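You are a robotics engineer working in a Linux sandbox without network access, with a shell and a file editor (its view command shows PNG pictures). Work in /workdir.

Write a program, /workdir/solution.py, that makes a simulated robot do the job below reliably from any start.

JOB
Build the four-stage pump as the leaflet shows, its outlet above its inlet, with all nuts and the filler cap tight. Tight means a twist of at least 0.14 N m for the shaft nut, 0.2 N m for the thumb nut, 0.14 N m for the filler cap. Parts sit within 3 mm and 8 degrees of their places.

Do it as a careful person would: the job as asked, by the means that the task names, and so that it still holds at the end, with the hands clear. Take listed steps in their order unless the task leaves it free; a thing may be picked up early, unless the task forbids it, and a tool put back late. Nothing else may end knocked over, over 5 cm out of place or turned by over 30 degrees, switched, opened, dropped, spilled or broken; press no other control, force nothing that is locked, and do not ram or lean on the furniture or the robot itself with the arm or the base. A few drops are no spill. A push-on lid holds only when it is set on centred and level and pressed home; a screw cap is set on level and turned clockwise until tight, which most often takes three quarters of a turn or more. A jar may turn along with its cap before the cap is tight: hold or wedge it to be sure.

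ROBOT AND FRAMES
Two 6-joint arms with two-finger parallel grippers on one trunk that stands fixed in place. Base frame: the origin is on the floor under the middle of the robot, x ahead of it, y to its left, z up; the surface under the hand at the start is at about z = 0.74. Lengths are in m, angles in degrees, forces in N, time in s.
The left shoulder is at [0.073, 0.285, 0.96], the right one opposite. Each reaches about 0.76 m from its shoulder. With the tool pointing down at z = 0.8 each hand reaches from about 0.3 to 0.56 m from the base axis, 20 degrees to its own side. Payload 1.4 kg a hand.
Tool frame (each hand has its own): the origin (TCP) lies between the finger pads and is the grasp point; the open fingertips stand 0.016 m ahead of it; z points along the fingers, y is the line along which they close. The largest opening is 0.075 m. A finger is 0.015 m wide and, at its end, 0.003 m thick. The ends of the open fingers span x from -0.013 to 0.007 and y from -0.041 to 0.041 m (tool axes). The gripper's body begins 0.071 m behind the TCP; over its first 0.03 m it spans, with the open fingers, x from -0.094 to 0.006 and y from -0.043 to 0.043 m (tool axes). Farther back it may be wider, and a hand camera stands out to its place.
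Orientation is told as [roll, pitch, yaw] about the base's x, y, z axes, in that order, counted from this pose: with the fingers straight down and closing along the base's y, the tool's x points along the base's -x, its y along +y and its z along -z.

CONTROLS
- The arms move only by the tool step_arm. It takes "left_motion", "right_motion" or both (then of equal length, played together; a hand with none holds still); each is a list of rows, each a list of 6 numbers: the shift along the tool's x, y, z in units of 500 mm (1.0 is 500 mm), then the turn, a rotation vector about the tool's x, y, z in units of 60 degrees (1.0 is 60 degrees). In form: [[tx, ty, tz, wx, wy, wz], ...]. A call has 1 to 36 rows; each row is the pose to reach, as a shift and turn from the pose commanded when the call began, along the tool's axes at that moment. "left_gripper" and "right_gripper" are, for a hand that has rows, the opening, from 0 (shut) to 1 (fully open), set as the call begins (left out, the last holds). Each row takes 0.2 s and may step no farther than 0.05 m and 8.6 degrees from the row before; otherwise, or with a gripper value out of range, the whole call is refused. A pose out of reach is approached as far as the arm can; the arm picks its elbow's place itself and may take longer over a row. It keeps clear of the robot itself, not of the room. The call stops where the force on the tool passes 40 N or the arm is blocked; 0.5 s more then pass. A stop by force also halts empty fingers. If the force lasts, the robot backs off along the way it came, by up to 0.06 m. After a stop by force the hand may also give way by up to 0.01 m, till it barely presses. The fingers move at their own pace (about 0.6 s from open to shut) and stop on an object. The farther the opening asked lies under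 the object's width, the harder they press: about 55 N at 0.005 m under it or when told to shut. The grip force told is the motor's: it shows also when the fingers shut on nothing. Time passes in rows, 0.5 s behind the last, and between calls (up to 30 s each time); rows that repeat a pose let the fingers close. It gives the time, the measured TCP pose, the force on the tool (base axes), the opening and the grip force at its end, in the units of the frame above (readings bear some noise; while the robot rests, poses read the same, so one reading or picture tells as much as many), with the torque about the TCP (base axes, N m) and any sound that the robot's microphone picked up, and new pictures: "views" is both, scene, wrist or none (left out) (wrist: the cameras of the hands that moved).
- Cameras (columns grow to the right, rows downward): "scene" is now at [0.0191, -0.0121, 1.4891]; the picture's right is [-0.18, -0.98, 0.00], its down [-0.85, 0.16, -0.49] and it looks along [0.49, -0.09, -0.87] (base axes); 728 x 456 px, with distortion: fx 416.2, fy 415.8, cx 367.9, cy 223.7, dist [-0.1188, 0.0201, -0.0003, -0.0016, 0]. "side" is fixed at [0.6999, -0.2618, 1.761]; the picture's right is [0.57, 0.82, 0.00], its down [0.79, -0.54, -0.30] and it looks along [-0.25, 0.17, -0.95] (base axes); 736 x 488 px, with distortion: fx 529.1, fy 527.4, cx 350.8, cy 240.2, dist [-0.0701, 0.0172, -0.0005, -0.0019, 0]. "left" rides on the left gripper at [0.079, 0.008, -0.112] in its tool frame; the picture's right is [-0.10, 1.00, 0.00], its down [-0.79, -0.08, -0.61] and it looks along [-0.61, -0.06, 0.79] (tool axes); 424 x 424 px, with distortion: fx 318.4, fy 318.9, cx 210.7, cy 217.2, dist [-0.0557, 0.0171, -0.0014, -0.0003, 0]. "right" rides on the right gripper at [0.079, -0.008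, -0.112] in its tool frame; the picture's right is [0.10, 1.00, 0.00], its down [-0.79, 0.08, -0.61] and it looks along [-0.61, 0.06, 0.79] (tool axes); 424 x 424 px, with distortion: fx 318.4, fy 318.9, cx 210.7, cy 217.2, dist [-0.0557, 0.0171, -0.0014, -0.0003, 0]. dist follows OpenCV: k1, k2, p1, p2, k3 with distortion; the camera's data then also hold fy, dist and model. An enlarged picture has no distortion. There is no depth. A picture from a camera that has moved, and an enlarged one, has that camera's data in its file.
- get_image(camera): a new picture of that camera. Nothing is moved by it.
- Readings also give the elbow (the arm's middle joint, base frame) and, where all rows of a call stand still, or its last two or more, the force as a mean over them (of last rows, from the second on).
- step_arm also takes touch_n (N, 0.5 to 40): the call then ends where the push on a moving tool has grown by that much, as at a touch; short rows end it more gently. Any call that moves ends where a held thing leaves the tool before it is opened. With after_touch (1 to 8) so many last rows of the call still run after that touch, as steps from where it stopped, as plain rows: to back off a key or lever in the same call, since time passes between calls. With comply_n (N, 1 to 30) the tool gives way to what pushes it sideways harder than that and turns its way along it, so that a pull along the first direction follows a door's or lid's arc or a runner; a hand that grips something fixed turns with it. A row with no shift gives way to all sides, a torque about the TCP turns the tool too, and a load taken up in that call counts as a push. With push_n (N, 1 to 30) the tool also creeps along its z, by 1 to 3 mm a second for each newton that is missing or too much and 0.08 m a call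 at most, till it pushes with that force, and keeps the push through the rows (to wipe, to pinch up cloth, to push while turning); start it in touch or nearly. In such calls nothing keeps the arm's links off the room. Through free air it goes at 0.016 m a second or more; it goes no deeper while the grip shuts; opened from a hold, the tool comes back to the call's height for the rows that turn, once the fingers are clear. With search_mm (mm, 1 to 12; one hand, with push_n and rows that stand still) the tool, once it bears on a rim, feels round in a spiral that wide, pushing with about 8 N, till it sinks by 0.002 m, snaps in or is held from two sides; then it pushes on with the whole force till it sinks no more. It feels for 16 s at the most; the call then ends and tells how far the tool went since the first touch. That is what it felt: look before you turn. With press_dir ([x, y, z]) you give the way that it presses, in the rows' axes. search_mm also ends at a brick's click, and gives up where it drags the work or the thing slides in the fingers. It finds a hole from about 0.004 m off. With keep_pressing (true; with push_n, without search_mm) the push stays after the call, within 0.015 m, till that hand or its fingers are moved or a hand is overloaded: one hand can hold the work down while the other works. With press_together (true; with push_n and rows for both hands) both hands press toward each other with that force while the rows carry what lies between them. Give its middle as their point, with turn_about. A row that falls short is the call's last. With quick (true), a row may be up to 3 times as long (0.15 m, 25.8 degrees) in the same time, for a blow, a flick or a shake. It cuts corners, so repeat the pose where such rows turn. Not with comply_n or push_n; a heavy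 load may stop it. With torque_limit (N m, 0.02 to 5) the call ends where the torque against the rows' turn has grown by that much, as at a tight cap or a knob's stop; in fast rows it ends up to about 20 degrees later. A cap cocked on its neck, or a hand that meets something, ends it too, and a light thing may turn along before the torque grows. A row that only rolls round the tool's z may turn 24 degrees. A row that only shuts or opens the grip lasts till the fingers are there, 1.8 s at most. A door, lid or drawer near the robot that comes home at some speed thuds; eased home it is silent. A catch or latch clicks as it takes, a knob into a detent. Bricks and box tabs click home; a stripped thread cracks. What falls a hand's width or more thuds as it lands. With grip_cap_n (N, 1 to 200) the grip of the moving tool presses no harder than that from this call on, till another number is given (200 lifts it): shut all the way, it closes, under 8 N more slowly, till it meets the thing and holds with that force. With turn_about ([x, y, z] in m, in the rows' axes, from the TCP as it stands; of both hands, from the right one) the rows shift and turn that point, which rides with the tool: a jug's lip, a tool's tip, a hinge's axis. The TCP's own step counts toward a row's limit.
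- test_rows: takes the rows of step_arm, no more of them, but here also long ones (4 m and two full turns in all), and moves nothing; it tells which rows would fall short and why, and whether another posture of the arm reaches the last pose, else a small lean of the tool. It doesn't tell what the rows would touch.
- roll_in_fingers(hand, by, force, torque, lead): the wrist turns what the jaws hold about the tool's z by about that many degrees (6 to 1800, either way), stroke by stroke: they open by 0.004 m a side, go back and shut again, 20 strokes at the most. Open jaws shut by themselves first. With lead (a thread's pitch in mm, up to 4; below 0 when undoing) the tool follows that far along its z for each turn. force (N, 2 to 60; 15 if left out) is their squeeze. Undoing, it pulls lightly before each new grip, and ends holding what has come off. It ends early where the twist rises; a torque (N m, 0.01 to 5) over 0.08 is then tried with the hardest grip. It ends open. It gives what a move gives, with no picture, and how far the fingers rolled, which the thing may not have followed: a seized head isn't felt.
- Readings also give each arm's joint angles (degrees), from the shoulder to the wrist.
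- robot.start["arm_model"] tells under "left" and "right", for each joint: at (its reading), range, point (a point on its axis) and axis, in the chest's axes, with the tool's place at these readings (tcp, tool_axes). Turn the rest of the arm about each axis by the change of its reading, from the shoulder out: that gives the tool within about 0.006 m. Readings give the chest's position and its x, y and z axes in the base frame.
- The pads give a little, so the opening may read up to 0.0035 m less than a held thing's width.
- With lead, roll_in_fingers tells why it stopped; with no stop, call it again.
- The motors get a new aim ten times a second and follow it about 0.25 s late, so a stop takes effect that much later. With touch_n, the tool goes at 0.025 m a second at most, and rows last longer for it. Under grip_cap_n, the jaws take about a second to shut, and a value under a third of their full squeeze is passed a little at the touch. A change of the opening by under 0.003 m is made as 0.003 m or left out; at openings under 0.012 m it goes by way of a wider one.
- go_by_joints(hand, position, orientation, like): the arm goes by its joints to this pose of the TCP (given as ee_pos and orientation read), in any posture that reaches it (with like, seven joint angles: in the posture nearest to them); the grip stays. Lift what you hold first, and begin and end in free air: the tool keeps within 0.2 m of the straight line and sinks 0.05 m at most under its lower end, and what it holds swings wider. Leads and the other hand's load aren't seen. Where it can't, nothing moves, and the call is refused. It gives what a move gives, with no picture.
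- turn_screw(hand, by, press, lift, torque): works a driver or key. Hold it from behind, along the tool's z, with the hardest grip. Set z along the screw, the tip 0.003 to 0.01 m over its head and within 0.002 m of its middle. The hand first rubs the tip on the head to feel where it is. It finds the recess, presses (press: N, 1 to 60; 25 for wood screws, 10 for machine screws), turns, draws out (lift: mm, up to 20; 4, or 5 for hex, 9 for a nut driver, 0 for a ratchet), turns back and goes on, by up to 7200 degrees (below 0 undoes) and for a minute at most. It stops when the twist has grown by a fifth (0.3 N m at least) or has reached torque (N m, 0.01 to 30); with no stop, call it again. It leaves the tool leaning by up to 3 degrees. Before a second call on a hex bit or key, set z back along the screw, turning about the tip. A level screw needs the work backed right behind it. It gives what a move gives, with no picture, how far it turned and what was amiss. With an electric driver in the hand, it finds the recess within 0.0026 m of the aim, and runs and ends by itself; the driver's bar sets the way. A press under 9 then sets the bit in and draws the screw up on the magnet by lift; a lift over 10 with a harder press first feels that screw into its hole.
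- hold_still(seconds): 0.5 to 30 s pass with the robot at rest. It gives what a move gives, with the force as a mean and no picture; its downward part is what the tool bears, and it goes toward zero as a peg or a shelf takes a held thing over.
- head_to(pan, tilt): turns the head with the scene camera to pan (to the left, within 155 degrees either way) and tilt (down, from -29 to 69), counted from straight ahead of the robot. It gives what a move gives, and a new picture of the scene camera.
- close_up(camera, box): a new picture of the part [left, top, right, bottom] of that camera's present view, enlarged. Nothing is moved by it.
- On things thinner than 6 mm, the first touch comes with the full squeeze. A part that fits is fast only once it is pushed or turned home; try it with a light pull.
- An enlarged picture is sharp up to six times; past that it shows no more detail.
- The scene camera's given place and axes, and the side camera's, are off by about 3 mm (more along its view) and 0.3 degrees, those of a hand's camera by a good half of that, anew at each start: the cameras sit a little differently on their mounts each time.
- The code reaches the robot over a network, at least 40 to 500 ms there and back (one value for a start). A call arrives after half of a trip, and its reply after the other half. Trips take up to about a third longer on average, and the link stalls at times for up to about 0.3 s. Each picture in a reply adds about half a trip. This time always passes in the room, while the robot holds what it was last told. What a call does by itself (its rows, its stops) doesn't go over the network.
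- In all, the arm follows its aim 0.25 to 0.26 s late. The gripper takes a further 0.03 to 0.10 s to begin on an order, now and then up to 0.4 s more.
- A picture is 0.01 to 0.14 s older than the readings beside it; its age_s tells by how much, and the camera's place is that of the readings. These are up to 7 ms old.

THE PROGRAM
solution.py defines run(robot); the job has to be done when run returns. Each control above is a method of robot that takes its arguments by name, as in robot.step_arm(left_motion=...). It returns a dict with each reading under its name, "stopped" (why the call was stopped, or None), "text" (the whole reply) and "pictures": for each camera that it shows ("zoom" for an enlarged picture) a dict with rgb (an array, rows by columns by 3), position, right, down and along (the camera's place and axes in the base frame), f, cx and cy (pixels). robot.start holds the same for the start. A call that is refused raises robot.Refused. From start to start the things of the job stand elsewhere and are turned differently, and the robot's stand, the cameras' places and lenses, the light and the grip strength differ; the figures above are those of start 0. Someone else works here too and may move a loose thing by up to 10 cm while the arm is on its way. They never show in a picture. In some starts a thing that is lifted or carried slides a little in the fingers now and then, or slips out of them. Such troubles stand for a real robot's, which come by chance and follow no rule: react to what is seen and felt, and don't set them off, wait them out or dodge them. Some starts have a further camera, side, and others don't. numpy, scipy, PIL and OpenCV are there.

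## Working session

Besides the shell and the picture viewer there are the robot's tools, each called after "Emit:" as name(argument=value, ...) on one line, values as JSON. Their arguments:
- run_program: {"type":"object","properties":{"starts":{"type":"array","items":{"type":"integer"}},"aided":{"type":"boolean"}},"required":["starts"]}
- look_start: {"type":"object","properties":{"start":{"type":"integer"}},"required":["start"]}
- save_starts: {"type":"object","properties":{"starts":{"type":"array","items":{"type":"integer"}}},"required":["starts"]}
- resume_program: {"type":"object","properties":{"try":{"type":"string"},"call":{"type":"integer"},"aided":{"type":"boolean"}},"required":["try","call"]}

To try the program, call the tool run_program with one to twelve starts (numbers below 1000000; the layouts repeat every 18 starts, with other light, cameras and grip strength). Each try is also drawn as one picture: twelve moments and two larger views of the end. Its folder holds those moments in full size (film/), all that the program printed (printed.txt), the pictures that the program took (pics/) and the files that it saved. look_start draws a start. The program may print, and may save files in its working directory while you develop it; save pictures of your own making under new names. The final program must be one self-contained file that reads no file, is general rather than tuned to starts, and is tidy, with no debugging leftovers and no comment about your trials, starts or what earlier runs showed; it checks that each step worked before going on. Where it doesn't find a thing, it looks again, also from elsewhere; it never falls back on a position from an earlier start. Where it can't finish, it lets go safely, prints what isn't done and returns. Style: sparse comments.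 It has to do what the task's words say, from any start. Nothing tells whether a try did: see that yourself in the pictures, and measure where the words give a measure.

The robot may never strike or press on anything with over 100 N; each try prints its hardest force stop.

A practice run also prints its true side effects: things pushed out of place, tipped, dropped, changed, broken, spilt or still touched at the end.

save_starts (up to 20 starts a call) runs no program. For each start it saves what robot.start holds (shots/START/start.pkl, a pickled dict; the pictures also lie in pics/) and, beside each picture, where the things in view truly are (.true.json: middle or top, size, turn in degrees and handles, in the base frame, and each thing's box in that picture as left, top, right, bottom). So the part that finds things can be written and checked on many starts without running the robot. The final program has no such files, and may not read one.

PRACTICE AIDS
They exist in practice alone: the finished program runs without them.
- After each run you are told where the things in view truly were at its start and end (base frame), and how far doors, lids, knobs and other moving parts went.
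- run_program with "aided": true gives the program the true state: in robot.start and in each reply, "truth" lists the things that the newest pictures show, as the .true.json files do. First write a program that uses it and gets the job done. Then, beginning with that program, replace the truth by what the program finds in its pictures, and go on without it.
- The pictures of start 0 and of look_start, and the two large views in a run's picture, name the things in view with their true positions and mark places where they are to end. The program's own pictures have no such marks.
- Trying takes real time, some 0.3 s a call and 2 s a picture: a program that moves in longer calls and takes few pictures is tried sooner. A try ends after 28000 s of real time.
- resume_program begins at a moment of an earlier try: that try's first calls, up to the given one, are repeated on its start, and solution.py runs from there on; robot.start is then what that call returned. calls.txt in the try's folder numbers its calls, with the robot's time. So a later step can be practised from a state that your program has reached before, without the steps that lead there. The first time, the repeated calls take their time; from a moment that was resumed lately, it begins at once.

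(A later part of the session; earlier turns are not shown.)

View /tmp/m.png

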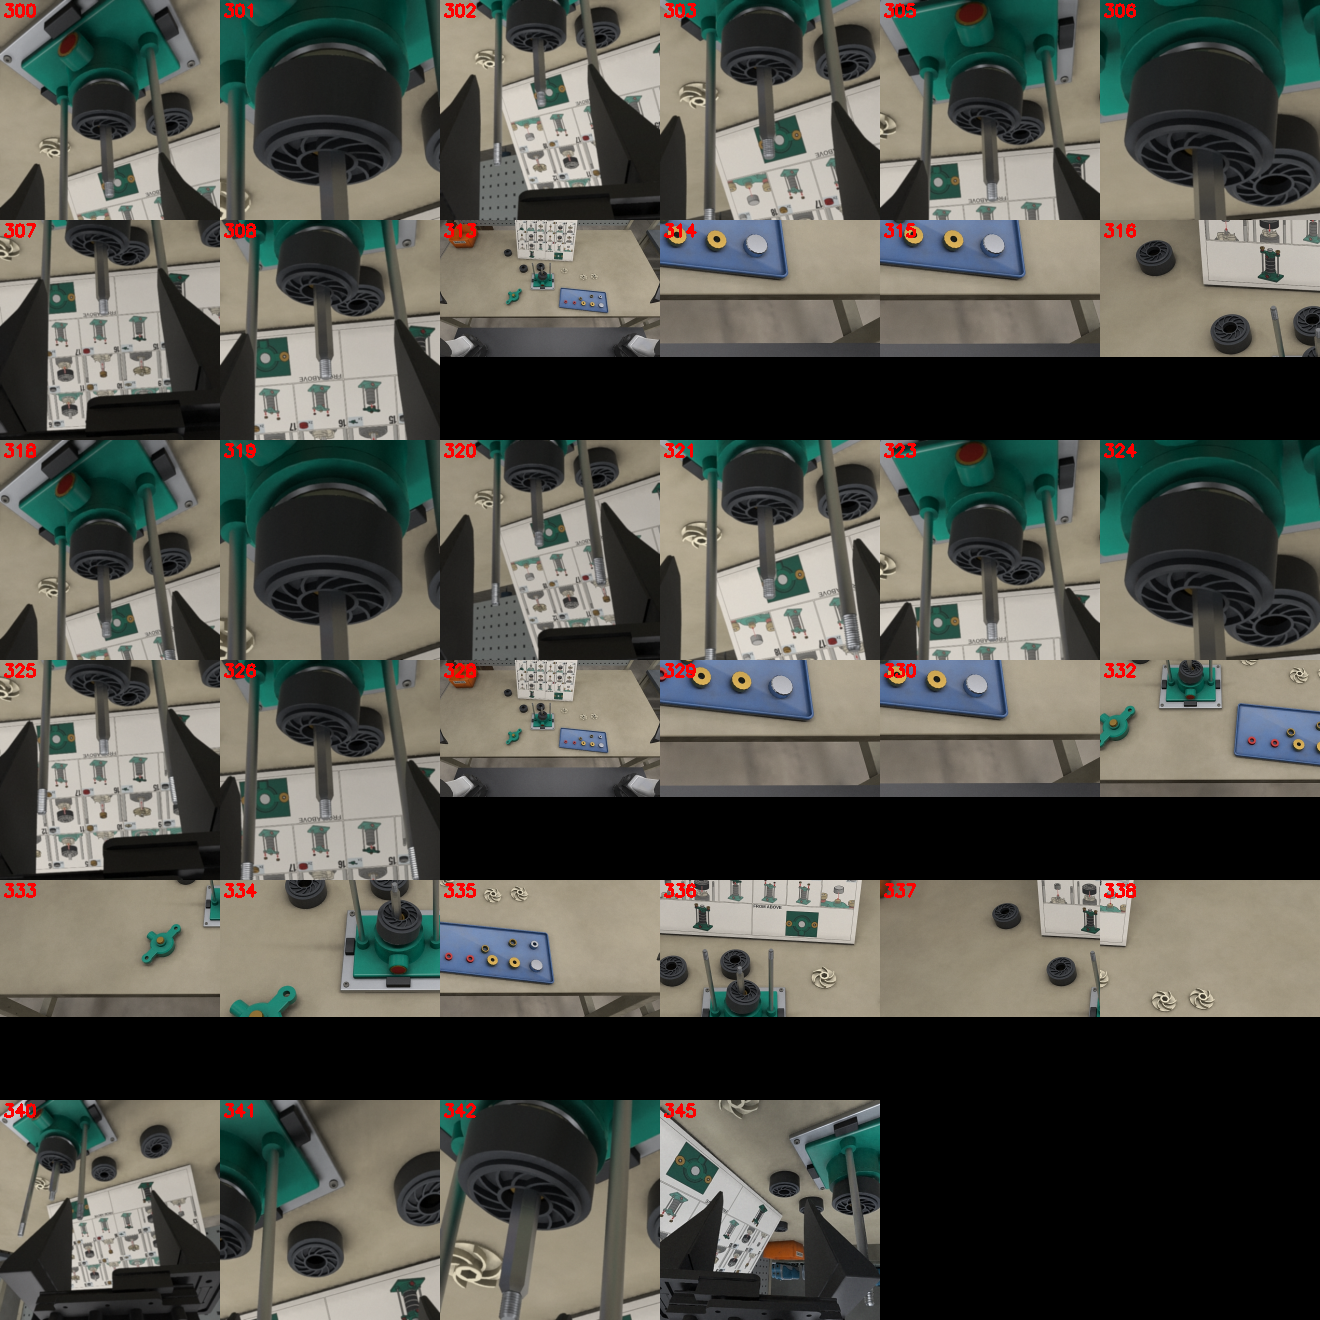

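```bash
cd /workdir && grep -H "TROUBLE\|Setback" runs/0[3-5]*/printed.txt | grep -i "left\|slid\|slip\|stopped" | cut -c1-200 | head -50; sed -n 1,245p src/d_arm.py
```

```text
runs/050_start356/printed.txt:Setback with the diffuser: the diffuser slipped out of the fingers.
runs/050_start369/printed.txt:Setback with the impeller: the impeller has slid in the fingers.


# ---------------------------------------------------------------- the arms

def between(a, b, shares):
    """Poses on the straight way from pose a to pose b."""
    shares = np.asarray(shares, float)[:, None]
    return a[0] + shares * (b[0] - a[0]), rotation(shares * rotvec(b[1] @ a[1].T)) @ a[1]


def resampled(way, marks):
    return np.array([np.interp(marks, np.arange(len(way)), joint) for joint in way.T]).T


def spread(way, shares):
    """Postures at these shares of a way's length."""
    lengths = np.r_[0, np.cumsum(travel(way) + 1e-9)]
    return resampled(way, np.interp(shares * lengths[-1], lengths, np.arange(len(way))))


def travel(way):
    return np.linalg.norm(np.diff(way, axis=0) * [2, 2, 2, 1, 1, 0.5], axis=1)


class Arm:
    """One arm, moved in true coordinates by way of an error model learnt from its camera."""

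    # Joint offsets, sag, shift and turn of the arm's base, shift and turn of the tool.
    SPREAD = np.r_[np.array([0.7, 0.7, 0.7, 4, 2.5, 3, 0.5, 0.5, 1, 0.5]) * DEG,
                   [0.015] * 3, [0.4 * DEG] * 3, [0.003] * 3, [0.7 * DEG] * 3]
    STICTION = np.array([0.12, 0.33, 0.22, 0.2, 0.25, 0.22]) * DEG
    STIFFNESS = np.array([80, 80, 80, 15, 15, 15])

    def __init__(self, robot, hand):
        self.robot, self.hand = robot, hand
        self.side = 1 if hand == "left" else -1
        self.link = Linkage(robot.start, hand)
        self.errors = np.zeros(len(self.SPREAD))
        self.doubt = np.diag(self.SPREAD)
        self.sightings = []
        self.finger_shift = np.zeros(3)
        self.read(robot.start)
        self.lens = View(robot.start["pictures"][hand])
        self.mount = self.lens.seen_from(*self.link.forward(self.q))
        self.aim, self.adrift = self.q, True
        self.home = self.link.inverse(np.array([0.22, 0.47 * self.side, 0.98]), leaning(30 * self.side, 20))
        self.held = None

    def read(self, reply):
        turn = Rotation.from_euler("xyz", reply[self.hand + "_orientation"], degrees=True).as_matrix()
        self.q = self.link.refined(self.link.from_readings(reply[self.hand + "_joint angles"]),
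                                   reply[self.hand + "_ee_pos"], turn @ FLIP)
        self.width = reply[self.hand + "_width"]
        self.twist = reply[self.hand + "_ft_torque"][2]
        self.stopped = reply.get("stopped")

    @staticmethod
    def bend(q, e):
        pitch = np.cumsum(q[..., 1:4], axis=-1)
        sag = np.zeros(q.shape)
        sag[..., 1:4] = e[6:9] * np.sin(pitch + [0, np.pi / 2, 0])
        sag[..., 4] = e[9] * np.cos(pitch[..., 2]) * np.sin(q[..., 4])
        return e[:6] + sag

    def pose(self, q=None, errors=None):
        """True pose of the tool at these readings."""
        q = self.q if q is None else q
        e = self.errors if errors is None else errors
        p, R = self.link.forward(q + self.bend(q, e))
        R = R @ rotation(e[19:22])
        p = p + R @ (e[16:19] + self.finger_shift) - self.link.base
        tilt = rotation(e[13:16])
        return self.link.base + e[10:13] + apply(tilt, p), tilt @ R

    def angles(self, p, R):
        """Readings at which the tool truly has this pose."""
        e = self.errors
        back = rotation(-e[13:16])
        R = back @ R
        p = apply(back, p - self.link.base - e[10:13]) + self.link.base - R @ (e[16:19] + self.finger_shift)
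        true = self.link.inverse(p, R @ rotation(-e[19:22]))
        return true - self.bend(true - self.bend(true - e[:6], e), e)

    def margin(self, p, R):
        return self.link.margin(self.angles(p, R))

    def narrow_limits(self):
        """The joints' stops lie at true angles, so what a reading is off by is lost from its range."""
        shift = -2 * self.errors[:6]
        self.link.limits += np.c_[shift.clip(min=0), shift.clip(max=0)]
        self.link.limits[3, 1] -= 4 * DEG

    def forearm(self, p, R):
        """True points along the forearm with the tool at this pose."""
        q = self.angles(p, R)
        return self.link.forearm(q + self.bend(q, self.errors)) + self.errors[10:13]

    def camera(self, q=None, errors=None):
        p, R = self.pose(q, errors)
        return p + R @ (self.mount[0] - self.finger_shift), R @ self.mount[1]

    def look(self, points):
        """An enlarged picture of the points, placed where the camera truly is."""
        box = self.lens.box_round(points, self.camera())
        view = View(self.robot.close_up(camera=self.hand, box=box)["pictures"]["zoom"])
        axes = view.R @ self.mount[1].T
        self.q = self.link.refined(self.q, view.p - axes @ self.mount[0], axes)
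        view.p, view.R = self.camera()
        p, R = self.pose()
        for solid in finger_solids(self.width):
            view.cover(p + solid @ R.T)
        return view

    def find_fingers(self):
        """Measures where the open fingers lie before the camera; tells whether they were found."""
        p, R = self.pose()
        view = self.look(p + box_points([-0.005, 0, 0], [0.005, 0.047, 0.016]) @ R.T)
        view.mask[:] = 0
        p, R = self.pose()
        fit = fit_model(view, finger_edges(self.width), p, R, slack(2, 0.17))
        if fit.score > 0.55:
            self.finger_shift = self.finger_shift + (fit.t - p) @ R
        return fit.score > 0.55

    def misjudged(self, q, errors, t):
        """The twist by which a thing at t would seem off if the errors were these."""
        (p, R), (p1, R1) = self.camera(q), self.camera(q, errors)
        turn = R @ R1.T
        return np.r_[p + turn @ (t - p1) - t, rotvec(turn)]

    def uncertainty(self, t):
        """One-sigma twists of a thing at t as this arm's camera sees it."""
        B = np.array([self.misjudged(self.q, self.errors + 0.01 * d, t) / 0.01 for d in self.doubt.T]).T
        return np.linalg.cholesky(B @ B.T + slack(0.6, 0.15) ** 2)

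    def learn(self, view, fit, t, R):
        """Refines the error model from a fit of a thing whose true pose is (t, R)."""
        weight = np.linalg.inv(np.linalg.cholesky(fit.cov + slack(0.4, 0.12) ** 2))
        self.sightings.append((self.q, (fit.t - view.p) @ view.R, view.R.T @ fit.R, t, R, weight))

        def residuals(x):
            rows = []
            for q, seen_t, seen_R, t, R, weight in self.sightings:
                p, axes = self.camera(q, x * self.SPREAD)
                rows.append(weight @ np.r_[p + axes @ seen_t - t, rotvec(axes @ seen_R @ R.T)])
            return np.concatenate(rows)

        x = self.errors / self.SPREAD
        for round_ in range(3):
            r = residuals(x)
            J = np.array([residuals(x + 1e-3 * d) - r for d in np.eye(len(x))]).T / 1e-3
            weights = 1 / np.sqrt(1 + (r / 3) ** 2) if round_ else np.ones(len(r))
            H = (J * weights[:, None]).T @ J + np.eye(len(x))
            x = x - np.linalg.solve(H, J.T @ (weights * r) + x)
        self.errors = x * self.SPREAD
        self.doubt = self.SPREAD[:, None] * np.linalg.cholesky(np.linalg.inv(H))

    def nearest(self, p, R):
        """The posture at this place with the least extra lean."""
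        tilts = rotation(np.outer(np.arange(0, 41, 2) * -DEG, np.cross(UP, unit((p - self.link.base) * [1, 1, 0]))))
        q = self.angles(p, tilts @ R)
        margins = self.link.margin(q)
        return q[np.argmax(margins.clip(max=2))]

    def send(self, aims, grip=None, **options):
        """Plays joint aims as rows; tells whether they ran to the end."""
        for k in range(0, len(aims), 36):
            p0, R0 = self.link.forward(self.aim)
            p, R = self.link.forward(aims[k:k + 36])
            rows = np.c_[(p - p0) @ R0 / 0.5, rotvec(R0.T @ R) / DEG / 60]
            order = {self.hand + "_motion": rows.tolist(), **options}
            if grip is not None:
                order[self.hand + "_gripper"] = float(np.clip(grip / 0.075, 0, 1))
            reply = self.robot.step_arm(**order)
            self.read(reply)
            short = self.stopped or "out of reach" in reply["text"]
            self.aim = self.q if short else aims[k:k + 36][-1]
            self.adrift = self.adrift or bool(short)
            if self.held and ("left the tool" in reply["text"] or not self.holds(self.held.size)):
                name, self.held = self.held.name, None
                raise Trouble("the %s slipped out of the fingers" % name)
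            if short:
                return False
        return True

    def with_lead(self, way, keep, press):
        """Aims that lead each joint by as much as its friction, the load and a downward press hold it back."""
        load = (self.held.size.weight if self.held else 0.0) - press
        heights = self.link.forward(way[:, None] + 1e-3 * np.vstack([np.zeros(6), np.eye(6)]))[0][..., 2]
        way = way + (heights[:, 1:] - heights[:, :1]) / 1e-3 * load / self.STIFFNESS
        lead = np.clip(self.aim - way[0], -keep * self.STICTION, keep * self.STICTION)
        aims = way + np.linspace(1, 0, len(way))[:, None] * (self.aim - way[0] - lead)
        aims[0] += lead
        for k, step in enumerate(np.diff(way, axis=0), 1):
            full = np.sign(step) * np.maximum(self.STICTION, np.sign(step) * lead)
            lead = lead + np.clip(full - lead, -10 * np.abs(step), 10 * np.abs(step))
            aims[k] += lead
        return np.clip(aims, self.link.limits[:, 0] + 0.005, self.link.limits[:, 1] - 0.005)

    def follow(self, path, speed=0.2, spin=38.0, keep=1.0, press=0.0, haste=(1.0,), **options):
        """Goes through joint postures, in m/s and degrees/s scaled along the way by haste, easing into the last."""
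        way = np.vstack([self.q, path])
        if np.isnan(way).any():
            raise Trouble("a pose is out of reach")
        way = self.with_lead(resampled(way, np.linspace(0, len(way) - 1, min(12 * len(way), 320))), keep, press)
        p, R = self.link.forward(way)
        turns = np.linalg.norm(rotvec(R[:-1].transpose(0, 2, 1) @ R[1:]), axis=1) / DEG
        haste = np.interp(np.linspace(0, 1, len(turns)), np.linspace(0, 1, len(haste)), haste)
        seconds = np.maximum(np.linalg.norm(np.diff(p, axis=0), axis=1) / speed, turns / spin) / haste
        rows = np.r_[0, np.cumsum(seconds)] / 0.2
        paces = np.r_[np.ones(int(rows[-1]) + 1), 0.4, 0.1]
        marks = np.interp(np.cumsum(paces) / paces.sum() * rows[-1], rows, np.arange(len(rows)))
        return self.send(resampled(way, marks), **options)

    def straight(self, p, R=None, **options):
        start = self.pose()
        goal = p, start[1] if R is None else R
        return self.follow(self.angles(*between(start, goal, np.linspace(0, 1, 7)[1:])), **options)

    def settle(self, p, R, within=0.0007, tries=5, weights=(1, 1, 0.6)):
        """Nudges the tool to a pose, by the first three joints alone once its turn is right; gives the miss."""
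        for _ in range(tries):
            here, axes = self.pose()
            if np.linalg.norm(rotvec(axes @ R.T)) > 0.9 * DEG:
                goal = self.angles(p, R)
            elif np.linalg.norm((here - p) * weights) > within:
                J = (self.pose(self.q + 1e-3 * np.eye(6)[:3])[0] - here).T / 1e-3
                goal = self.q + np.r_[np.linalg.solve(J.T @ J + 1e-4 * EYE, J.T @ (p - here)), 0, 0, 0]
            else:
                break
            self.follow(goal, speed=0.012, keep=4.0)
        return np.linalg.norm(self.pose()[0] - p)

    def grip(self, width):
        self.send(self.aim[None], grip=width)

    def holds(self, size):
        return abs(self.width - 2 * size.waist + 0.001) < 0.004

    def jump(self, q):
        """Goes to a posture by the joints, which also makes the aim known again."""
        p, R = self.link.forward(q)
        angles = Rotation.from_matrix(R @ FLIP).as_euler("xyz", degrees=True)
        self.read(self.robot.go_by_joints(hand=self.hand, position=p.tolist(), orientation=angles.tolist()))
        self.aim, self.adrift = q, False
```

```bash
cd /workdir && cat src/a_geometry.py; cat dev/res.py dev/full.py dev/build.sh; cat dev/harness.py dev/lib.py
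```

```text
"""Builds the four-stage pump with two arms, guided by the head and hand cameras."""
from contextlib import suppress
from functools import lru_cache
from types import SimpleNamespace

import cv2
import numpy as np
from scipy import ndimage
from scipy.spatial.transform import Rotation

UP = np.array([0.0, 0.0, 1.0])
FLIP = np.diag([-1.0, 1.0, -1.0])
EYE = np.eye(3)
DEG = np.pi / 180


class Trouble(Exception):
    """A step did not work out."""


def unit(v):
    return v / np.linalg.norm(v, axis=-1, keepdims=True)


def wrap(a, period=360.0):
    return (a + period / 2) % period - period / 2


def rotation(vector):
    return Rotation.from_rotvec(vector).as_matrix()


def rotvec(R):
    return Rotation.from_matrix(R).as_rotvec()


def about(axis, angle):
    """Rotations by angles in radians about the x (0), y (1) or z (2) axis."""
    R = np.zeros(np.shape(angle) + (3, 3))
    i, j = (axis + 1) % 3, (axis + 2) % 3
    R[..., axis, axis] = 1
    R[..., i, i] = R[..., j, j] = np.cos(angle)
    R[..., j, i] = np.sin(angle)
    R[..., i, j] = -np.sin(angle)
    return R


def apply(R, v):
    return (R @ np.asarray(v, float)[..., None])[..., 0]


def leaning(heading, lean):
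    """Tool axes with a level closing line and the fingers leaning toward the heading."""
    return about(2, np.multiply(heading, DEG)) @ about(1, np.multiply(lean, -DEG)) @ FLIP


def toward(heading):
    return about(2, np.multiply(heading, DEG))[..., 0]


def bearing(v):
    return np.arctan2(v[..., 1], v[..., 0]) / DEG


def box_points(middle, half):
    return middle + np.array([[x, y, z] for x in (-1, 1) for y in (-1, 1) for z in (-1, 1)]) * half


def upright(R):
    """The least turn that stands these axes upright."""
    return rotation(np.cross(R[:, 2], UP))


class Linkage:
    """Closed-form kinematics of one arm; all six angles are zero with the tool straight down."""

    SHOULDER, UPPER, FORE, WRIST = 0.02, 0.264, (0.245, 0.06), 0.0739
    HAND = np.array([0.044, 0.0, 0.1663])

    def __init__(self, start, hand):
        model = start["arm_model"][hand]
        points = np.array(model["point"]) @ np.array(start["chest axes"]) + start["chest position"]
        self.base = np.array([points[0, 0], points[0, 1], points[1, 2]])
        side = 1 if hand == "left" else -1
        self.signs = np.array([-side, 1, 1, 1, side, side])
        self.limits = np.sort(self.from_readings(np.transpose(model["range"])).T, axis=1)

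    def from_readings(self, readings):
        return (np.array(readings, float)[..., [0, 1, 3, 4, 5, 6]] - [0, 0, 90, 90, 90, 0]) * self.signs * DEG

    def joints(self, q):
        """Places of the elbow, the forearm's end and the wrist, and the hand's turn."""
        swing = about(2, q[..., 0])
        pitch = np.cumsum(q[..., 1:4], axis=-1)
        upper, fore, wrist = (swing @ about(1, pitch[..., k]) for k in range(3))
        elbow = self.base + swing[..., 0] * self.SHOULDER + upper[..., 2] * self.UPPER
        end = elbow + fore[..., 0] * self.FORE[0] + fore[..., 2] * self.FORE[1]
        return elbow, end, end - wrist[..., 2] * self.WRIST, wrist @ about(0, q[..., 4]) @ about(2, q[..., 5])

    def forearm(self, q):
        """Points along the forearm and the link to the wrist."""
        _, end, wrist, _ = self.joints(q)
        along = (about(2, q[..., 0]) @ about(1, q[..., 1] + q[..., 2]))[..., 0]
        return np.stack([(end + wrist) / 2] + [end - back * along for back in (0, 0.05, 0.1, 0.15, 0.2)], axis=-2)

    def forward(self, q):
        _, _, wrist, turn = self.joints(q)
        return wrist - turn @ self.HAND, turn @ FLIP

    def inverse(self, p, R):
        """Joint angles; not a number where the pose is beyond the arm's length."""
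        turn = R @ FLIP
        w = p + turn @ self.HAND - self.base
        swing = np.arctan2(w[..., 1], w[..., 0])
        M = about(2, -swing) @ turn
        pitch = np.arctan2(M[..., 0, 2], M[..., 2, 2])
        x = np.hypot(w[..., 0], w[..., 1]) - self.SHOULDER + self.WRIST * np.sin(pitch)
        z = w[..., 2] + self.WRIST * np.cos(pitch)
        fore = np.hypot(*self.FORE)
        cosine = (x * x + z * z - self.UPPER ** 2 - fore ** 2) / (2 * self.UPPER * fore)
        bend = np.arccos(np.where(np.abs(cosine) < 1, cosine, np.nan))
        shoulder = np.arctan2(x, z) - np.arctan2(fore * np.sin(bend), self.UPPER + fore * np.cos(bend))
        elbow = bend - np.arctan2(*self.FORE)
        return np.stack([swing, shoulder, elbow, pitch - shoulder - elbow,
                         -np.arcsin(M[..., 1, 2]), np.arctan2(M[..., 1, 0], M[..., 1, 1])], axis=-1)

    def refined(self, q, p, R):
        """Joint angles near q that agree with a measured pose."""
        places, axes = self.forward(q + np.vstack([np.zeros(6), 1e-3 * np.eye(6)]))
        misses = np.c_[(p - places) / 0.0001, rotvec(R @ axes.transpose(0, 2, 1)) / (0.04 * DEG)]
        J = (misses[0] - misses[1:]).T / 1e-3
        return q + np.linalg.solve(J.T @ J + np.eye(6) / (0.06 * DEG) ** 2, J.T @ misses[0])

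    def margin(self, q):
        """Degrees left to the nearest joint limit; a nearly straight elbow counts as one."""
        room = np.minimum(q - self.limits[:, 0], self.limits[:, 1] - q).min(axis=-1)
        bend = q[..., 2] + np.arctan2(*self.FORE)
        return np.nan_to_num(np.minimum(room, (bend - 9 * DEG) / 4) / DEG, nan=-90.0)
def resume(robot, run, tag, steps=1, again=False):
    job = restore(run, tag, robot); job.left_at = None
    for place in STEPS[job.done:job.done + steps]:
        checkpoint(job.done, job)
        if again:
            job.recover(); arm = job.nearest_arm(job.bench.t); job.left_at = again
            log('ON POST', job.is_on_post(arm, place)); log('SEAT', job.seat(arm, place))
        else: job.install(place)
        job.done += 1
    job.withdraw()
def main(robot): real_run(robot)
#!/bin/sh
cd /workdir; cat src/*.py dev/harness.py "$@" > solution.py; python3 -c "import ast;ast.parse(open('solution.py').read())"


# ===== dev harness =====
import pickle, time, sys, traceback, io
np.set_printoptions(precision=2, suppress=True, linewidth=200)
real_run = run
View.__getstate__ = lambda s: {k: v for k, v in vars(s).items() if k not in ('rgb', 'channels', 'mask')}
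RAW = []; KEPT = []; CALLS = [0]; CKPT = {}; LOG = []; CLOCK = [0]
def keep(tag, view, **k):
    d = dict(tag=tag, png=cv2.imencode('.jpg', view.rgb, [cv2.IMWRITE_JPEG_QUALITY, 96])[1], p=view.p, R=view.R, f=view.f, c=view.c, call=CALLS[0], mask=cv2.imencode('.png', view.mask)[1]); d.update(k); KEPT.append(d)
def log(*a):
    LOG.append('%4d %5.0f ' % (CALLS[0], CLOCK[0]) + ' '.join(str(x) for x in a))
    with open('live.txt', 'a') as f: f.write(LOG[-1] + '\n')
def sounds(arm):
    return ''
class Proxy:
    def __init__(s, robot): s._r = robot; s.start = robot.start; s.Refused = robot.Refused; s.truth = robot.start.get('truth'); s.seen = set()
    def __getattr__(s, name):
        f = getattr(s._r, name)
        def call(**k):
            CALLS[0] += 1
            r = f(**k)
            RAW.append((CALLS[0], name, {k: v for k, v in r.items() if k not in ('pictures', 'text', 'truth')}, {k: (v['position'], v['right'], v['down'], v['along']) for k, v in r.get('pictures', {}).items()}))
            CLOCK[0] = r.get('clock', CLOCK[0])
            if r.get('truth'): s.truth = r['truth']
            extra = [l for l in r['text'].split('\n') if not l.startswith(('clock', 'left_', 'right_', 'left joints', 'right joints', 'chest', 'head pan')) and l.strip()]
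            if name != 'close_up' and (extra or r.get('stopped')): log('   >>', name, r.get('stopped'), ' | '.join(extra)[:300])
            return r
        return call
class _P(pickle.Pickler):
    def persistent_id(s, o):
        if isinstance(o, Proxy): return 'robot'
        if isinstance(o, type) and globals().get(o.__name__) is o and o is not SimpleNamespace: return o.__name__
def checkpoint(tag, state):
    b = io.BytesIO(); _P(b).dump(state); CKPT[tag] = (CALLS[0], b.getvalue()); log('CHECKPOINT', tag, CALLS[0])
def restore(run, tag, robot):
    n, b = pickle.load(open(f'/workdir/runs/{run}/ckpt.pkl', 'rb'))[tag]
    class U(pickle.Unpickler):
        def persistent_load(s, k): return robot if k == 'robot' else globals()[k]
        def find_class(s, m, n): return robot.Refused if n == 'Refused' else super().find_class(m, n)
    CALLS[0] = n
    return U(io.BytesIO(b)).load()
def run(robot):
    t0 = time.time()
    try: main(Proxy(robot))
    except Exception:
        log(traceback.format_exc()); print(traceback.format_exc()[-500:])
    pickle.dump(KEPT, open('kept.pkl', 'wb')); pickle.dump(MOVES, open('moves.pkl', 'wb')); pickle.dump(RAW, open('raw.pkl', 'wb')); pickle.dump(CKPT, open('ckpt.pkl', 'wb')); open('log.txt', 'w').write('\n'.join(LOG) + '\n')
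    print(' | '.join(l.split(None, 3)[0] + ' ' + l.split(None, 3)[3][:46] for l in LOG if ' TROUBLE ' in l)[:600])
    print('calls', CALLS[0], 'clock %.0f' % CLOCK[0], 'real %.0f' % (time.time() - t0), 'cpu %.0f' % time.process_time())
MOVES = []
_follow = Arm.follow
def _logged(self, path, **k):
    before = (self.aim, self.q); r = _follow(self, path, **k)
    MOVES.append((CALLS[0], self.hand, before[0], before[1], np.atleast_2d(path)[-1], self.aim, self.q, k.get('speed', .2), k.get('keep', 1), self.held and self.held.name))
    return r
Arm.follow = _logged
import glob, pickle, sys, time
for f in sorted(glob.glob('/workdir/src/*.py')): exec(compile(open(f).read(), f, 'exec'))
np.set_printoptions(precision=4, suppress=True, linewidth=200)
def as_view(d):
    v = View(dict(position=d['p'], right=d['R'][:, 0], down=d['R'][:, 1], along=d['R'][:, 2], f=d['f'][0], fy=d['f'][1], cx=d['c'][0], cy=d['c'][1], rgb=cv2.imdecode(d['png'], 1)))
    v.mask = cv2.imdecode(d['mask'], 0); v.d = d
    return v
def kept(pattern, tag=None):
    out = []
    for f in sorted(glob.glob(f'/workdir/runs/{pattern}/kept.pkl')):
        for d in pickle.load(open(f, 'rb')):
            d['run'] = f.split('/')[-2]
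            if tag is None or d['tag'] == tag or (isinstance(tag, tuple) and d['tag'] in tag): out.append(d)
    return out
def drawn(v, *models, scale=1, gamma=1, label=None):
    im = cv2.resize((255 * (v.rgb / 255.) ** gamma).astype(np.uint8), None, fx=scale, fy=scale, interpolation=cv2.INTER_CUBIC if scale >= 1 else cv2.INTER_AREA)
    for k, (model, t, R) in enumerate(models):
        cam = v.seen_from(t, R); E = model(cam[0]); E = E[v.shows(E[:, :3], cam)]
        for q in v.pixel(E[:, :3], cam): cv2.circle(im, tuple(np.round(((q + .5) * scale - .5) * 16).astype(int)), 16, [(255, 255, 0), (255, 0, 255), (0, 255, 255)][k % 3], -1, cv2.LINE_AA, 4)
    if label: cv2.putText(im, label, (3, 13), 0, .45, (0, 0, 0), 3); cv2.putText(im, label, (3, 13), 0, .45, (255, 255, 255), 1)
    return im
def show(ims, cols, out='/tmp/m.png'):
    h = max(i.shape[0] for i in ims); w = max(i.shape[1] for i in ims); rows = -(-len(ims) // cols)
    W = np.zeros((rows * h, cols * w, 3), np.uint8)
    for k, i in enumerate(ims): W[k // cols * h:k // cols * h + i.shape[0], k % cols * w:k % cols * w + i.shape[1]] = i
    cv2.imwrite(out, W[:, :, ::-1])

# ---- bundle fit of dimensions
_unhidden = unhidden
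class Replay:
    mode = None; keep = None
def unhidden(E, eye, *a, **k):
    if Replay.mode == 'play': return E[Replay.keep]
    tagged = _unhidden(np.c_[E, np.arange(len(E))], eye, *a, **k)
    Replay.keep = tagged[:, -1].astype(int)
    return tagged[:, :-1]
def bundle(items, get, put, sigma, spans=(6, 5, 4, 3, 3, 3), shared=True):
    """items: dicts v, model, t, R, B (twist prior about t0,R0), group"""
    x0 = get().copy(); x = x0.copy(); n = len(x)
    for it in items: it.setdefault('t0', it['t']); it.setdefault('R0', it['R'])
    for span in spans:
        H = np.diag(1 / sigma ** 2); g = (x0 - x) / sigma ** 2; back = []; allr = []
        for it in items:
            v = it['v']; cam = v.seen_from(it['t'], it['R']); Replay.mode = None; put(x)
            E = it['model'](cam[0]); ok = v.shows(E[:, :3], cam); E = E[ok]
            u, nr, tg = edge_pixels(v, E, cam); off, st = find_steps(v, E, u, nr, tg, span + 1)
            j = np.argmax(st / (st.max(1, keepdims=True) + 1e-6) / (1 + (off / span * 2) ** 2), 1); i = np.arange(len(j)); r = off[i, j]
            w = st[i, j] / (st[i, j] + .02) / (1 + (r / (span / 3)) ** 2) ** 2 / 1.0
            Replay.mode = 'play'; J = np.zeros((len(E), n))
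            for k in range(n):
                y = x.copy(); y[k] += sigma[k] * 1e-3; put(y); E2 = it['model'](cam[0])
                if len(E2) == len(ok): J[:, k] = ((v.pixel(E2[ok, :3], cam) - u) * nr).sum(1) / (sigma[k] * 1e-3)
            Replay.mode = None
            A = np.einsum('ni,nij->nj', nr, pixel_motion(v, E[:, :3], it['t'], it['R']))
            P = np.linalg.inv(it['B'] @ it['B'].T); e = np.r_[it['t0'] - it['t'], rotvec(it['R0'] @ it['R'].T)]
            Haa = np.linalg.inv((A * w[:, None]).T @ A + P); Hax = (A * w[:, None]).T @ J; ga = A.T @ (w * r) + P @ e
            H += (J * w[:, None]).T @ J - Hax.T @ Haa @ Hax; g += J.T @ (w * r) - Hax.T @ Haa @ ga; back.append((Haa, Hax, ga)); allr.append(r); it['r'] = r
        dx = np.linalg.solve(H, g); x = x + dx
        for it, (Haa, Hax, ga) in zip(items, back): it['t'], it['R'] = twisted(it['t'], it['R'], Haa @ (ga - Hax @ dx))
        r = np.abs(np.concatenate(allr)); print('  span', span, 'median %.2f' % np.median(r), 'within 1px %.2f' % (r < 1).mean())
    put(x); return x, np.sqrt(np.diag(np.linalg.inv(H)))
def ns_access(ns, fixed=(), sig={}, default=1.5):
    keys = list(vars(ns))
    def put(x):
        for k, v in zip(keys, x): setattr(ns, k, float(v))
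    return (lambda: np.array([getattr(ns, k) for k in keys], float)), put, np.array([1e-3 if k in fixed else sig.get(k, default) for k in keys]), keys
def turned_access(kind):
    rims, walls, knurl = TURNED[kind]; slots = [(r, k) for r in rims for k in (0, 1)] + [(w, 0) for w in walls] + ([(knurl, 1)] if knurl else [])
    def put(x):
        for (o, k), v in zip(slots, x): o[k] = round(float(v), 6)
    sig = np.full(len(slots), .4)
    if knurl: sig[-1] = .01
    return (lambda: np.array([o[k] for o, k in slots], float)), put, sig
KIND = {'shaft seal': 'seal', 'shaft sleeve': 'sleeve', 'rod collar': 'collar', 'outlet head': 'head'}
def multi_yaw(v, model, t, B, yaws):
    return max((fit_model(v, model, t, about(2, y * DEG), B, count=2) for y in yaws), key=lambda f: f.score)
import json
PUMPS={0:(0.495,-0.05),1:(.495,0),11:(.495,0),6:(.495,.05),15:(.495,.05),2:(.495,.05),13:(.495,.05),4:(.495,.1),10:(.495,.1),12:(.495,.1),3:(.495,.1),5:(.495,.15),16:(.495,.15),7:(.395,.15),14:(.545,0),9:(.545,.05),8:(.595,.05),17:(.595,.1)}
def layout(i):
    s=pickle.load(open(f'/workdir/shots/{i}/start.pkl','rb')); th=json.load(open(f'/workdir/shots/{i}/pics/000_scene.true.json'))['things']
    b=Bench(np.r_[PUMPS[i],.74]-[.005,0,0],EYE)
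    for x in th: b.loose.append(Part(KIND.get(x['name'],x['name']),x['centre'][:2]+[x['foot_top_z'][0]],about(2,(x['yaw']+90*(x['name']=='outlet head'))*DEG)))
    g=lambda n:[p.t for p in b.loose if p.name==n]; d=(g('shaft nut')[0]-g('seal')[0])/4; c=g('collar')[0]
    b.loose+=[Part('thumb nut',c+2*d),Part('thumb nut',c+3*d),Part('cap',c+4*d)]
    m=(c+g('shaft nut')[0])/2; b.tray=[[m[0],m[1],.14,.06,bearing(d),0,.752]]
    return s,b
def log(*a): pass
def keep(*a, **k): pass
class Fake:
    Refused = Trouble
    def __init__(s, start): s.start = start
def offline(i):
    s, b = layout(i); job = Job(Fake(s)); job.bench = b
    return job
import io
def load(run, tag):
    n, b = pickle.load(open(f'/workdir/runs/{run}/ckpt.pkl', 'rb'))[tag]
    class U(pickle.Unpickler):
        def persistent_load(s, k): return None if k == 'robot' else globals()[k]
        def find_class(s, m, n): return Trouble if n == 'Refused' else super().find_class(m, n)
    return U(io.BytesIO(b)).load()
```

```bash
cd /workdir && grep -H "TROUBLE" runs/*/log.txt | grep -i "slipped" | cut -c1-200 | head -50; grep -n "slipped" -B6 runs/050_start356/log.txt | cut -c1-220 | head -30
```

```text
runs/028_start110/log.txt:1275  1978 TROUBLE the cap slipped out of the fingers
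runs/028_start112/log.txt: 995  1469 TROUBLE the thumb nut slipped out of the fingers
runs/033_start205/log.txt: 912  1449 TROUBLE the thumb nut slipped out of the fingers
runs/038_start205/log.txt: 715  1155 TROUBLE the head slipped out of the fingers
runs/039_start220/log.txt: 768  1068 TROUBLE the head slipped out of the fingers
runs/050_start356/log.txt: 306   398 TROUBLE the diffuser slipped out of the fingers
231- 295   382 plan diffuser left {'cost': 5.731, 'lean': 57.5, 'pick': 0.154, 'place': 0.154, 'lowest': 0.077}
232- 296   383 go left spare 2.0 9.882474719515214
233- 298   385 sight diffuser 0.66 [-0.48  1.76 -0.84] [0.34 0.88 0.14]
234- 304   394 gripped diffuser width 56.0 [ 0.11 -0.08 -1.1 ]
235- 305   396 go left spare 2.0 11.485912337899208
236- 306   398    >> step_arm stopped in row 5 (left hand): the held thing left the tool; the commanded pose is now the measured one stopped in row 5 (left hand): the held thing left the tool; the commanded pose is now t
237: 306   398 TROUBLE the diffuser slipped out of the fingers
```

```bash
cd /workdir && cat src/b_vision.py | sed -n 1,260p
```

```text
# ---------------------------------------------------------------- pictures and edge models

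LIGHT, GREEN, RED, WARM, ANY = range(5)


class View:
    """An undistorted picture with its camera's pose."""

    def __init__(self, picture):
        self.p = np.array(picture["position"], float)
        self.R = Rotation.from_matrix(np.c_[picture["right"], picture["down"], picture["along"]]).as_matrix()
        self.f = np.array([picture["f"], picture.get("fy", picture["f"])])
        self.c = np.array([picture["cx"], picture["cy"]])
        self.dist = np.array(picture.get("dist", np.zeros(5)), float)
        self.K = np.array([[self.f[0], 0, self.c[0]], [0, self.f[1], self.c[1]], [0, 0, 1]])
        self.rgb = np.ascontiguousarray(picture["rgb"])
        if self.dist.any():
            self.rgb = cv2.undistort(self.rgb, self.K, self.dist)
        self.size = np.array(self.rgb.shape[1::-1])
        r, g, b = cv2.split(cv2.GaussianBlur(self.rgb.astype(np.float32), (0, 0), 0.8) / 100)
        self.channels = np.dstack([(r + g + b) / 3, g - r, r - g, (r + g) / 2 - b])
        self.mask = np.zeros(self.rgb.shape[:2], np.uint8)

    def pixel(self, X, camera=None):
        p, R = camera or (self.p, self.R)
        Y = (X - p) @ R
        return Y[..., :2] / np.maximum(Y[..., 2:], 1e-3) * self.f + self.c

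    def ray(self, uv):
        n = (np.asarray(uv, float) - self.c) / self.f
        return np.concatenate([n, np.ones(n.shape[:-1] + (1,))], -1) @ self.R.T

    def on_level(self, uv, z):
        d = self.ray(uv)
        return self.p + d * (z - self.p[2]) / d[..., 2:]

    def seen_from(self, t, R):
        """The camera's pose in the frame of a thing at (t, R)."""
        return (self.p - t) @ R, R.T @ self.R

    def sample(self, X, image=None):
        u = self.pixel(X).astype(np.float32).reshape(X.shape[0], -1, 2)
        image = self.rgb if image is None else image
        values = cv2.remap(image, u[..., 0], u[..., 1], cv2.INTER_LINEAR, borderMode=cv2.BORDER_REPLICATE)
        return values.reshape(X.shape[:-1] + image.shape[2:]).astype(np.float32)

    def shows(self, X, camera=None, border=3):
        u = self.pixel(X, camera)
        k = np.clip(u, 0, self.size - 1).astype(int)
        return (u > border).all(-1) & (u < self.size - 1 - border).all(-1) & (self.mask[k[..., 1], k[..., 0]] == 0)

    def cover(self, X, grow=2):
        """Masks the convex outline of these points."""
        outline = cv2.convexHull(np.clip(self.pixel(X), -5000, 5000).astype(np.int32))
        cv2.fillConvexPoly(self.mask, outline, 1)
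        cv2.polylines(self.mask, [outline], True, 1, 2 * grow + 1)

    def box_round(self, X, camera=None):
        """The part of this camera's raw picture that holds the points."""
        p, R = camera or (self.p, self.R)
        u = cv2.projectPoints((X - p) @ R, np.zeros(3), np.zeros(3), self.K, self.dist)[0][:, 0]
        half = self.size / 2 * np.clip((np.ptp(u, axis=0) / self.size).max(), 1 / 6, 0.97)
        middle = np.clip((u.min(0) + u.max(0)) / 2, half, self.size - half)
        return [float(v) for v in np.r_[middle - half, middle + half]]


# An edge model has one row a point: place, tangent, outward direction, channel, sign of the step outward.
def edge_points(X, tangent, outward, channel, sign):
    n = len(X)
    return np.c_[X, np.broadcast_to(tangent, (n, 3)), np.broadcast_to(outward, (n, 3)),
                 np.full(n, channel), np.full(n, sign)]


def line(a, b, outward, channel=ANY, sign=0, n=12):
    a, b = np.array(a, float), np.array(b, float)
    return edge_points(a + (np.arange(n)[:, None] + 0.5) / n * (b - a), unit(b - a), outward, channel, sign)


def ring(centre, radius, channel=ANY, sign=0, n=36, middle=0.0, half=180.0, axes=EYE):
    a = (middle - half + 2 * half * (np.arange(n) + 0.5) / n) * DEG
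    outward = np.outer(np.cos(a), axes[0]) + np.outer(np.sin(a), axes[1])
    tangent = np.outer(-np.sin(a), axes[0]) + np.outer(np.cos(a), axes[1])
    return edge_points(centre + radius * outward, tangent, outward, channel, sign)


def flanks(centre, radius, low, high, eye, channel=ANY, sign=0, n=10):
    """The two outlines of an upright cylinder."""
    foot = np.array([centre[0], centre[1], 0])
    spread = np.arccos(min(radius / np.hypot(*(eye - foot)[:2]), 1)) / DEG
    sides = [toward(bearing(eye - foot) + s * spread) for s in (-1, 1)]
    return np.vstack([line(foot + radius * o + low * UP, foot + radius * o + high * UP, o, channel, sign, n)
                      for o in sides])


def unhidden(E, eye, cylinders=(), boxes=(), slack=0.0004):
    X = E[:, :3]
    d = eye - X
    d = np.where(np.abs(d) < 1e-9, 1e-9, d)
    hidden = np.zeros(len(X), bool)
    for x, y, radius, low, high in cylinders:
        o = X[:, :2] - [x, y]
        a, b = (d[:, :2] ** 2).sum(1), (o * d[:, :2]).sum(1)
        disc = b * b - a * ((o * o).sum(1) - (radius - slack) ** 2)
        root = np.sqrt(np.maximum(disc, 0))
        u, v = (low + slack - X[:, 2]) / d[:, 2], (high - slack - X[:, 2]) / d[:, 2]
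        enter = np.maximum((-b - root) / a, np.minimum(u, v)).clip(min=0)
        hidden |= (disc > 0) & (enter < np.minimum((-b + root) / a, np.maximum(u, v)).clip(max=1))
    for low, high in boxes:
        u, v = (np.add(low, slack) - X) / d, (np.subtract(high, slack) - X) / d
        hidden |= np.minimum(u, v).max(1).clip(min=0) < np.maximum(u, v).min(1).clip(max=1)
    return E[~hidden]


def edge_pixels(view, E, camera):
    u = view.pixel(E[:, :3], camera)
    tangent = unit(view.pixel(E[:, :3] + 1e-4 * E[:, 3:6], camera) - u + 1e-9)
    normal = tangent[:, ::-1] * [1, -1]
    outward = view.pixel(E[:, :3] + 1e-4 * E[:, 6:9], camera) - u
    return u, normal * np.where((outward * normal).sum(1) < 0, -1, 1)[:, None], tangent


def find_steps(view, E, u, normal, tangent, span):
    """Offsets and strengths of the steps in colour across each edge point."""
    k = np.arange(-span - 1, span + 2)
    profile = 0
    for side in (-1.5, 0, 1.5):
        xy = (u[:, None] + side * tangent[:, None] + k[None, :, None] * normal[:, None]).astype(np.float32)
        profile = profile + cv2.remap(view.channels, xy[..., 0], xy[..., 1], cv2.INTER_LINEAR,
                                      borderMode=cv2.BORDER_REPLICATE) / 3
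    G = (profile[:, 2:] - profile[:, :-2]) / 2
    channel = E[:, 9].astype(int)
    signed = np.take_along_axis(G, np.minimum(channel, WARM)[:, None, None], 2)[..., 0] * E[:, 10:11]
    either = np.sqrt(G[..., LIGHT] ** 2 + G[..., GREEN] ** 2 + 2 * G[..., WARM] ** 2)
    S = np.where((channel == ANY)[:, None], either, signed.clip(min=0))
    S = S / (profile[..., LIGHT].mean(1, keepdims=True) + 0.15)
    before, here, after = S[:, :-2], S[:, 1:-1], S[:, 2:]
    peak = (here > before) & (here >= after) & (here > 0.012) & (here > 0.3 * here.max(1, keepdims=True))
    offset = np.arange(1 - span, span) + 0.5 * (before - after) / np.where(peak, before - 2 * here + after, -1)
    return np.where(peak, offset, 1e3), here


def likely_shifts(view, E, camera, reach, count):
    """Shifts in the picture that lay the model's edges on those seen."""
    k = max(1, int(np.ceil(reach / 22)))
    w, h = view.size // k
    small = cv2.resize(view.channels[:h * k, :w * k], (w, h), interpolation=cv2.INTER_AREA)
    small = cv2.GaussianBlur(small, (0, 0), 1.0)
    free = cv2.resize(view.mask, (w, h), interpolation=cv2.INTER_NEAREST)[..., None] == 0
    m = int(np.ceil(reach / k))
    gy, gx = (np.pad(g * free / (small[..., :1] + 0.15), ((m + 1, m + 2), (m + 1, m + 2), (0, 0)))
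              for g in np.gradient(small, axis=(0, 1)))
    u, normal, _ = edge_pixels(view, E, camera)
    votes = np.zeros((2 * m + 1, 2 * m + 1), np.float32)
    for (x, y), n, e in zip(np.round((u + 0.5) / k + 0.5).astype(int), normal.astype(np.float32), E):
        dx, dy = gx[y:y + 2 * m + 1, x:x + 2 * m + 1], gy[y:y + 2 * m + 1, x:x + 2 * m + 1]
        across, along = dx * n[0] + dy * n[1], dx * n[1] - dy * n[0]
        if e[9] == ANY:
            weights = np.float32([1, 1, 0, 2])
            vote = 0.6 * (np.sqrt(across ** 2 @ weights) - np.sqrt(along ** 2 @ weights))
        else:
            vote = across[..., int(e[9])] * e[10] - 0.7 * np.abs(along[..., int(e[9])])
        vote = vote.clip(min=0)
        votes += vote / (vote + 0.03)
    shifts = []
    for _ in range(count):
        y, x = np.unravel_index(votes.argmax(), votes.shape)
        shifts.append(np.array([x - m, y - m], float) * k)
        votes[max(0, y - 3):y + 4, max(0, x - 3):x + 4] = 0
    return shifts, k


def pixel_motion(view, X, t, R):
    """Motion in the picture of a thing's points for each of its six twists."""
    W = X @ R.T
    Y = (W + t - view.p) @ view.R
    D = view.R.T[None, :2] - (Y[:, :2] / Y[:, 2:])[:, :, None] * view.R.T[None, 2:]
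    D = D * view.f[None, :, None] / Y[:, 2, None, None]
    return np.concatenate([D, np.cross(W[:, None], D)], 2)


class Fit:
    """A model laid on a picture: its pose, how well the edges agree, and how sure the pose is."""

    def __init__(self, t, R, score=-1.0, cov=None):
        self.t, self.R, self.score, self.cov = t, R, score, cov


def by_score(fit):
    return fit.score


def twisted(t, R, twist):
    return t + twist[:3], rotation(twist[3:]) @ R


def slack(shift, turn):
    """One-sigma twists from shifts in mm and turns in degrees along the base axes."""
    return np.diag(np.r_[np.broadcast_to(shift, 3) / 1000, np.broadcast_to(turn, 3) * DEG])


def widened(cov, shift, turn):
    return np.linalg.cholesky(cov + slack(shift, turn) ** 2)


def fit_model(view, model, t0, R0, B, count=3, noise=1.5):
    """Pose of a model near (t0, R0); the columns of B are the one-sigma twists that it may be off by."""
    def visible(t, R):
        camera = view.seen_from(t, R)
        E = model(camera[0])
        return E[view.shows(E[:, :3], camera)], camera

    best = Fit(t0, R0)
    first, camera = visible(t0, R0)
    if len(first) < 8:
        return best
    motion = pixel_motion(view, first[:, :3], t0, R0) @ B
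    common = motion.mean(0)
    shifts, grain = likely_shifts(view, first, camera, np.clip(3 * np.linalg.norm(common, 2), 6, 130), count)
    wide = np.clip(2 * np.sqrt(((motion - common) ** 2).sum((1, 2)).mean()), 2 * grain + 3, 22)
    for shift in shifts:
        x = common.T @ np.linalg.solve(common @ common.T + np.eye(2), shift)
        for span in (wide, wide * 0.6 + 1, wide * 0.3 + 2, 4, 3):
            t, R = twisted(t0, R0, B @ x)
            E, camera = visible(t, R)
            if len(E) < 8:
                break
            u, normal, tangent = edge_pixels(view, E, camera)
            offsets, strengths = find_steps(view, E, u, normal, tangent, int(span) + 2)
            A = np.einsum("ni,nij->nj", normal, pixel_motion(view, E[:, :3], t, R)) @ B
            relative = strengths / (strengths.max(1, keepdims=True) + 1e-6)
            rows, start = np.arange(len(E)), x
            for scale in np.geomspace(span * 0.6, max(span * 0.25, 0.8), 4):
                misses = offsets - (A @ (x - start))[:, None]
                pick = np.argmax(relative / (1 + (misses / scale) ** 2), 1)
                miss, clear = misses[rows, pick], strengths[rows, pick] / (strengths[rows, pick] + 0.02)
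                weight = clear / (1 + (miss / scale) ** 2) ** 2 / max(noise, scale) ** 2
                H = (A * weight[:, None]).T @ A + np.eye(len(x))
                x = x + np.linalg.solve(H, A.T @ (weight * miss) - x)
        else:
            score = (np.exp(-0.5 * miss ** 2) * clear).sum() / max(len(E), len(first)) - 0.002 * x @ x
            if score > best.score:
                best = Fit(*twisted(t0, R0, B @ x), score, B @ np.linalg.inv(H) @ B.T)
    return best


def search_model(view, model, t0, R0, B, enough=0.5, tries=12):
    """Fits anew from spread guesses of distance and turn until the fit is good."""
    guesses = np.random.default_rng(0).normal(size=(tries, B.shape[1]))
    best = fit_model(view, model, t0, R0, B)
    for guess in guesses:
        if best.score > enough:
            break
        t, R = twisted(t0, R0, B @ guess)
        back = rotation(np.cross(unit(t - view.p), unit(t0 - view.p)))
        fit = fit_model(view, model, view.p + back @ (t - view.p), back @ R, B, count=2)
        best = max(best, fit, key=by_score)
    return best
```

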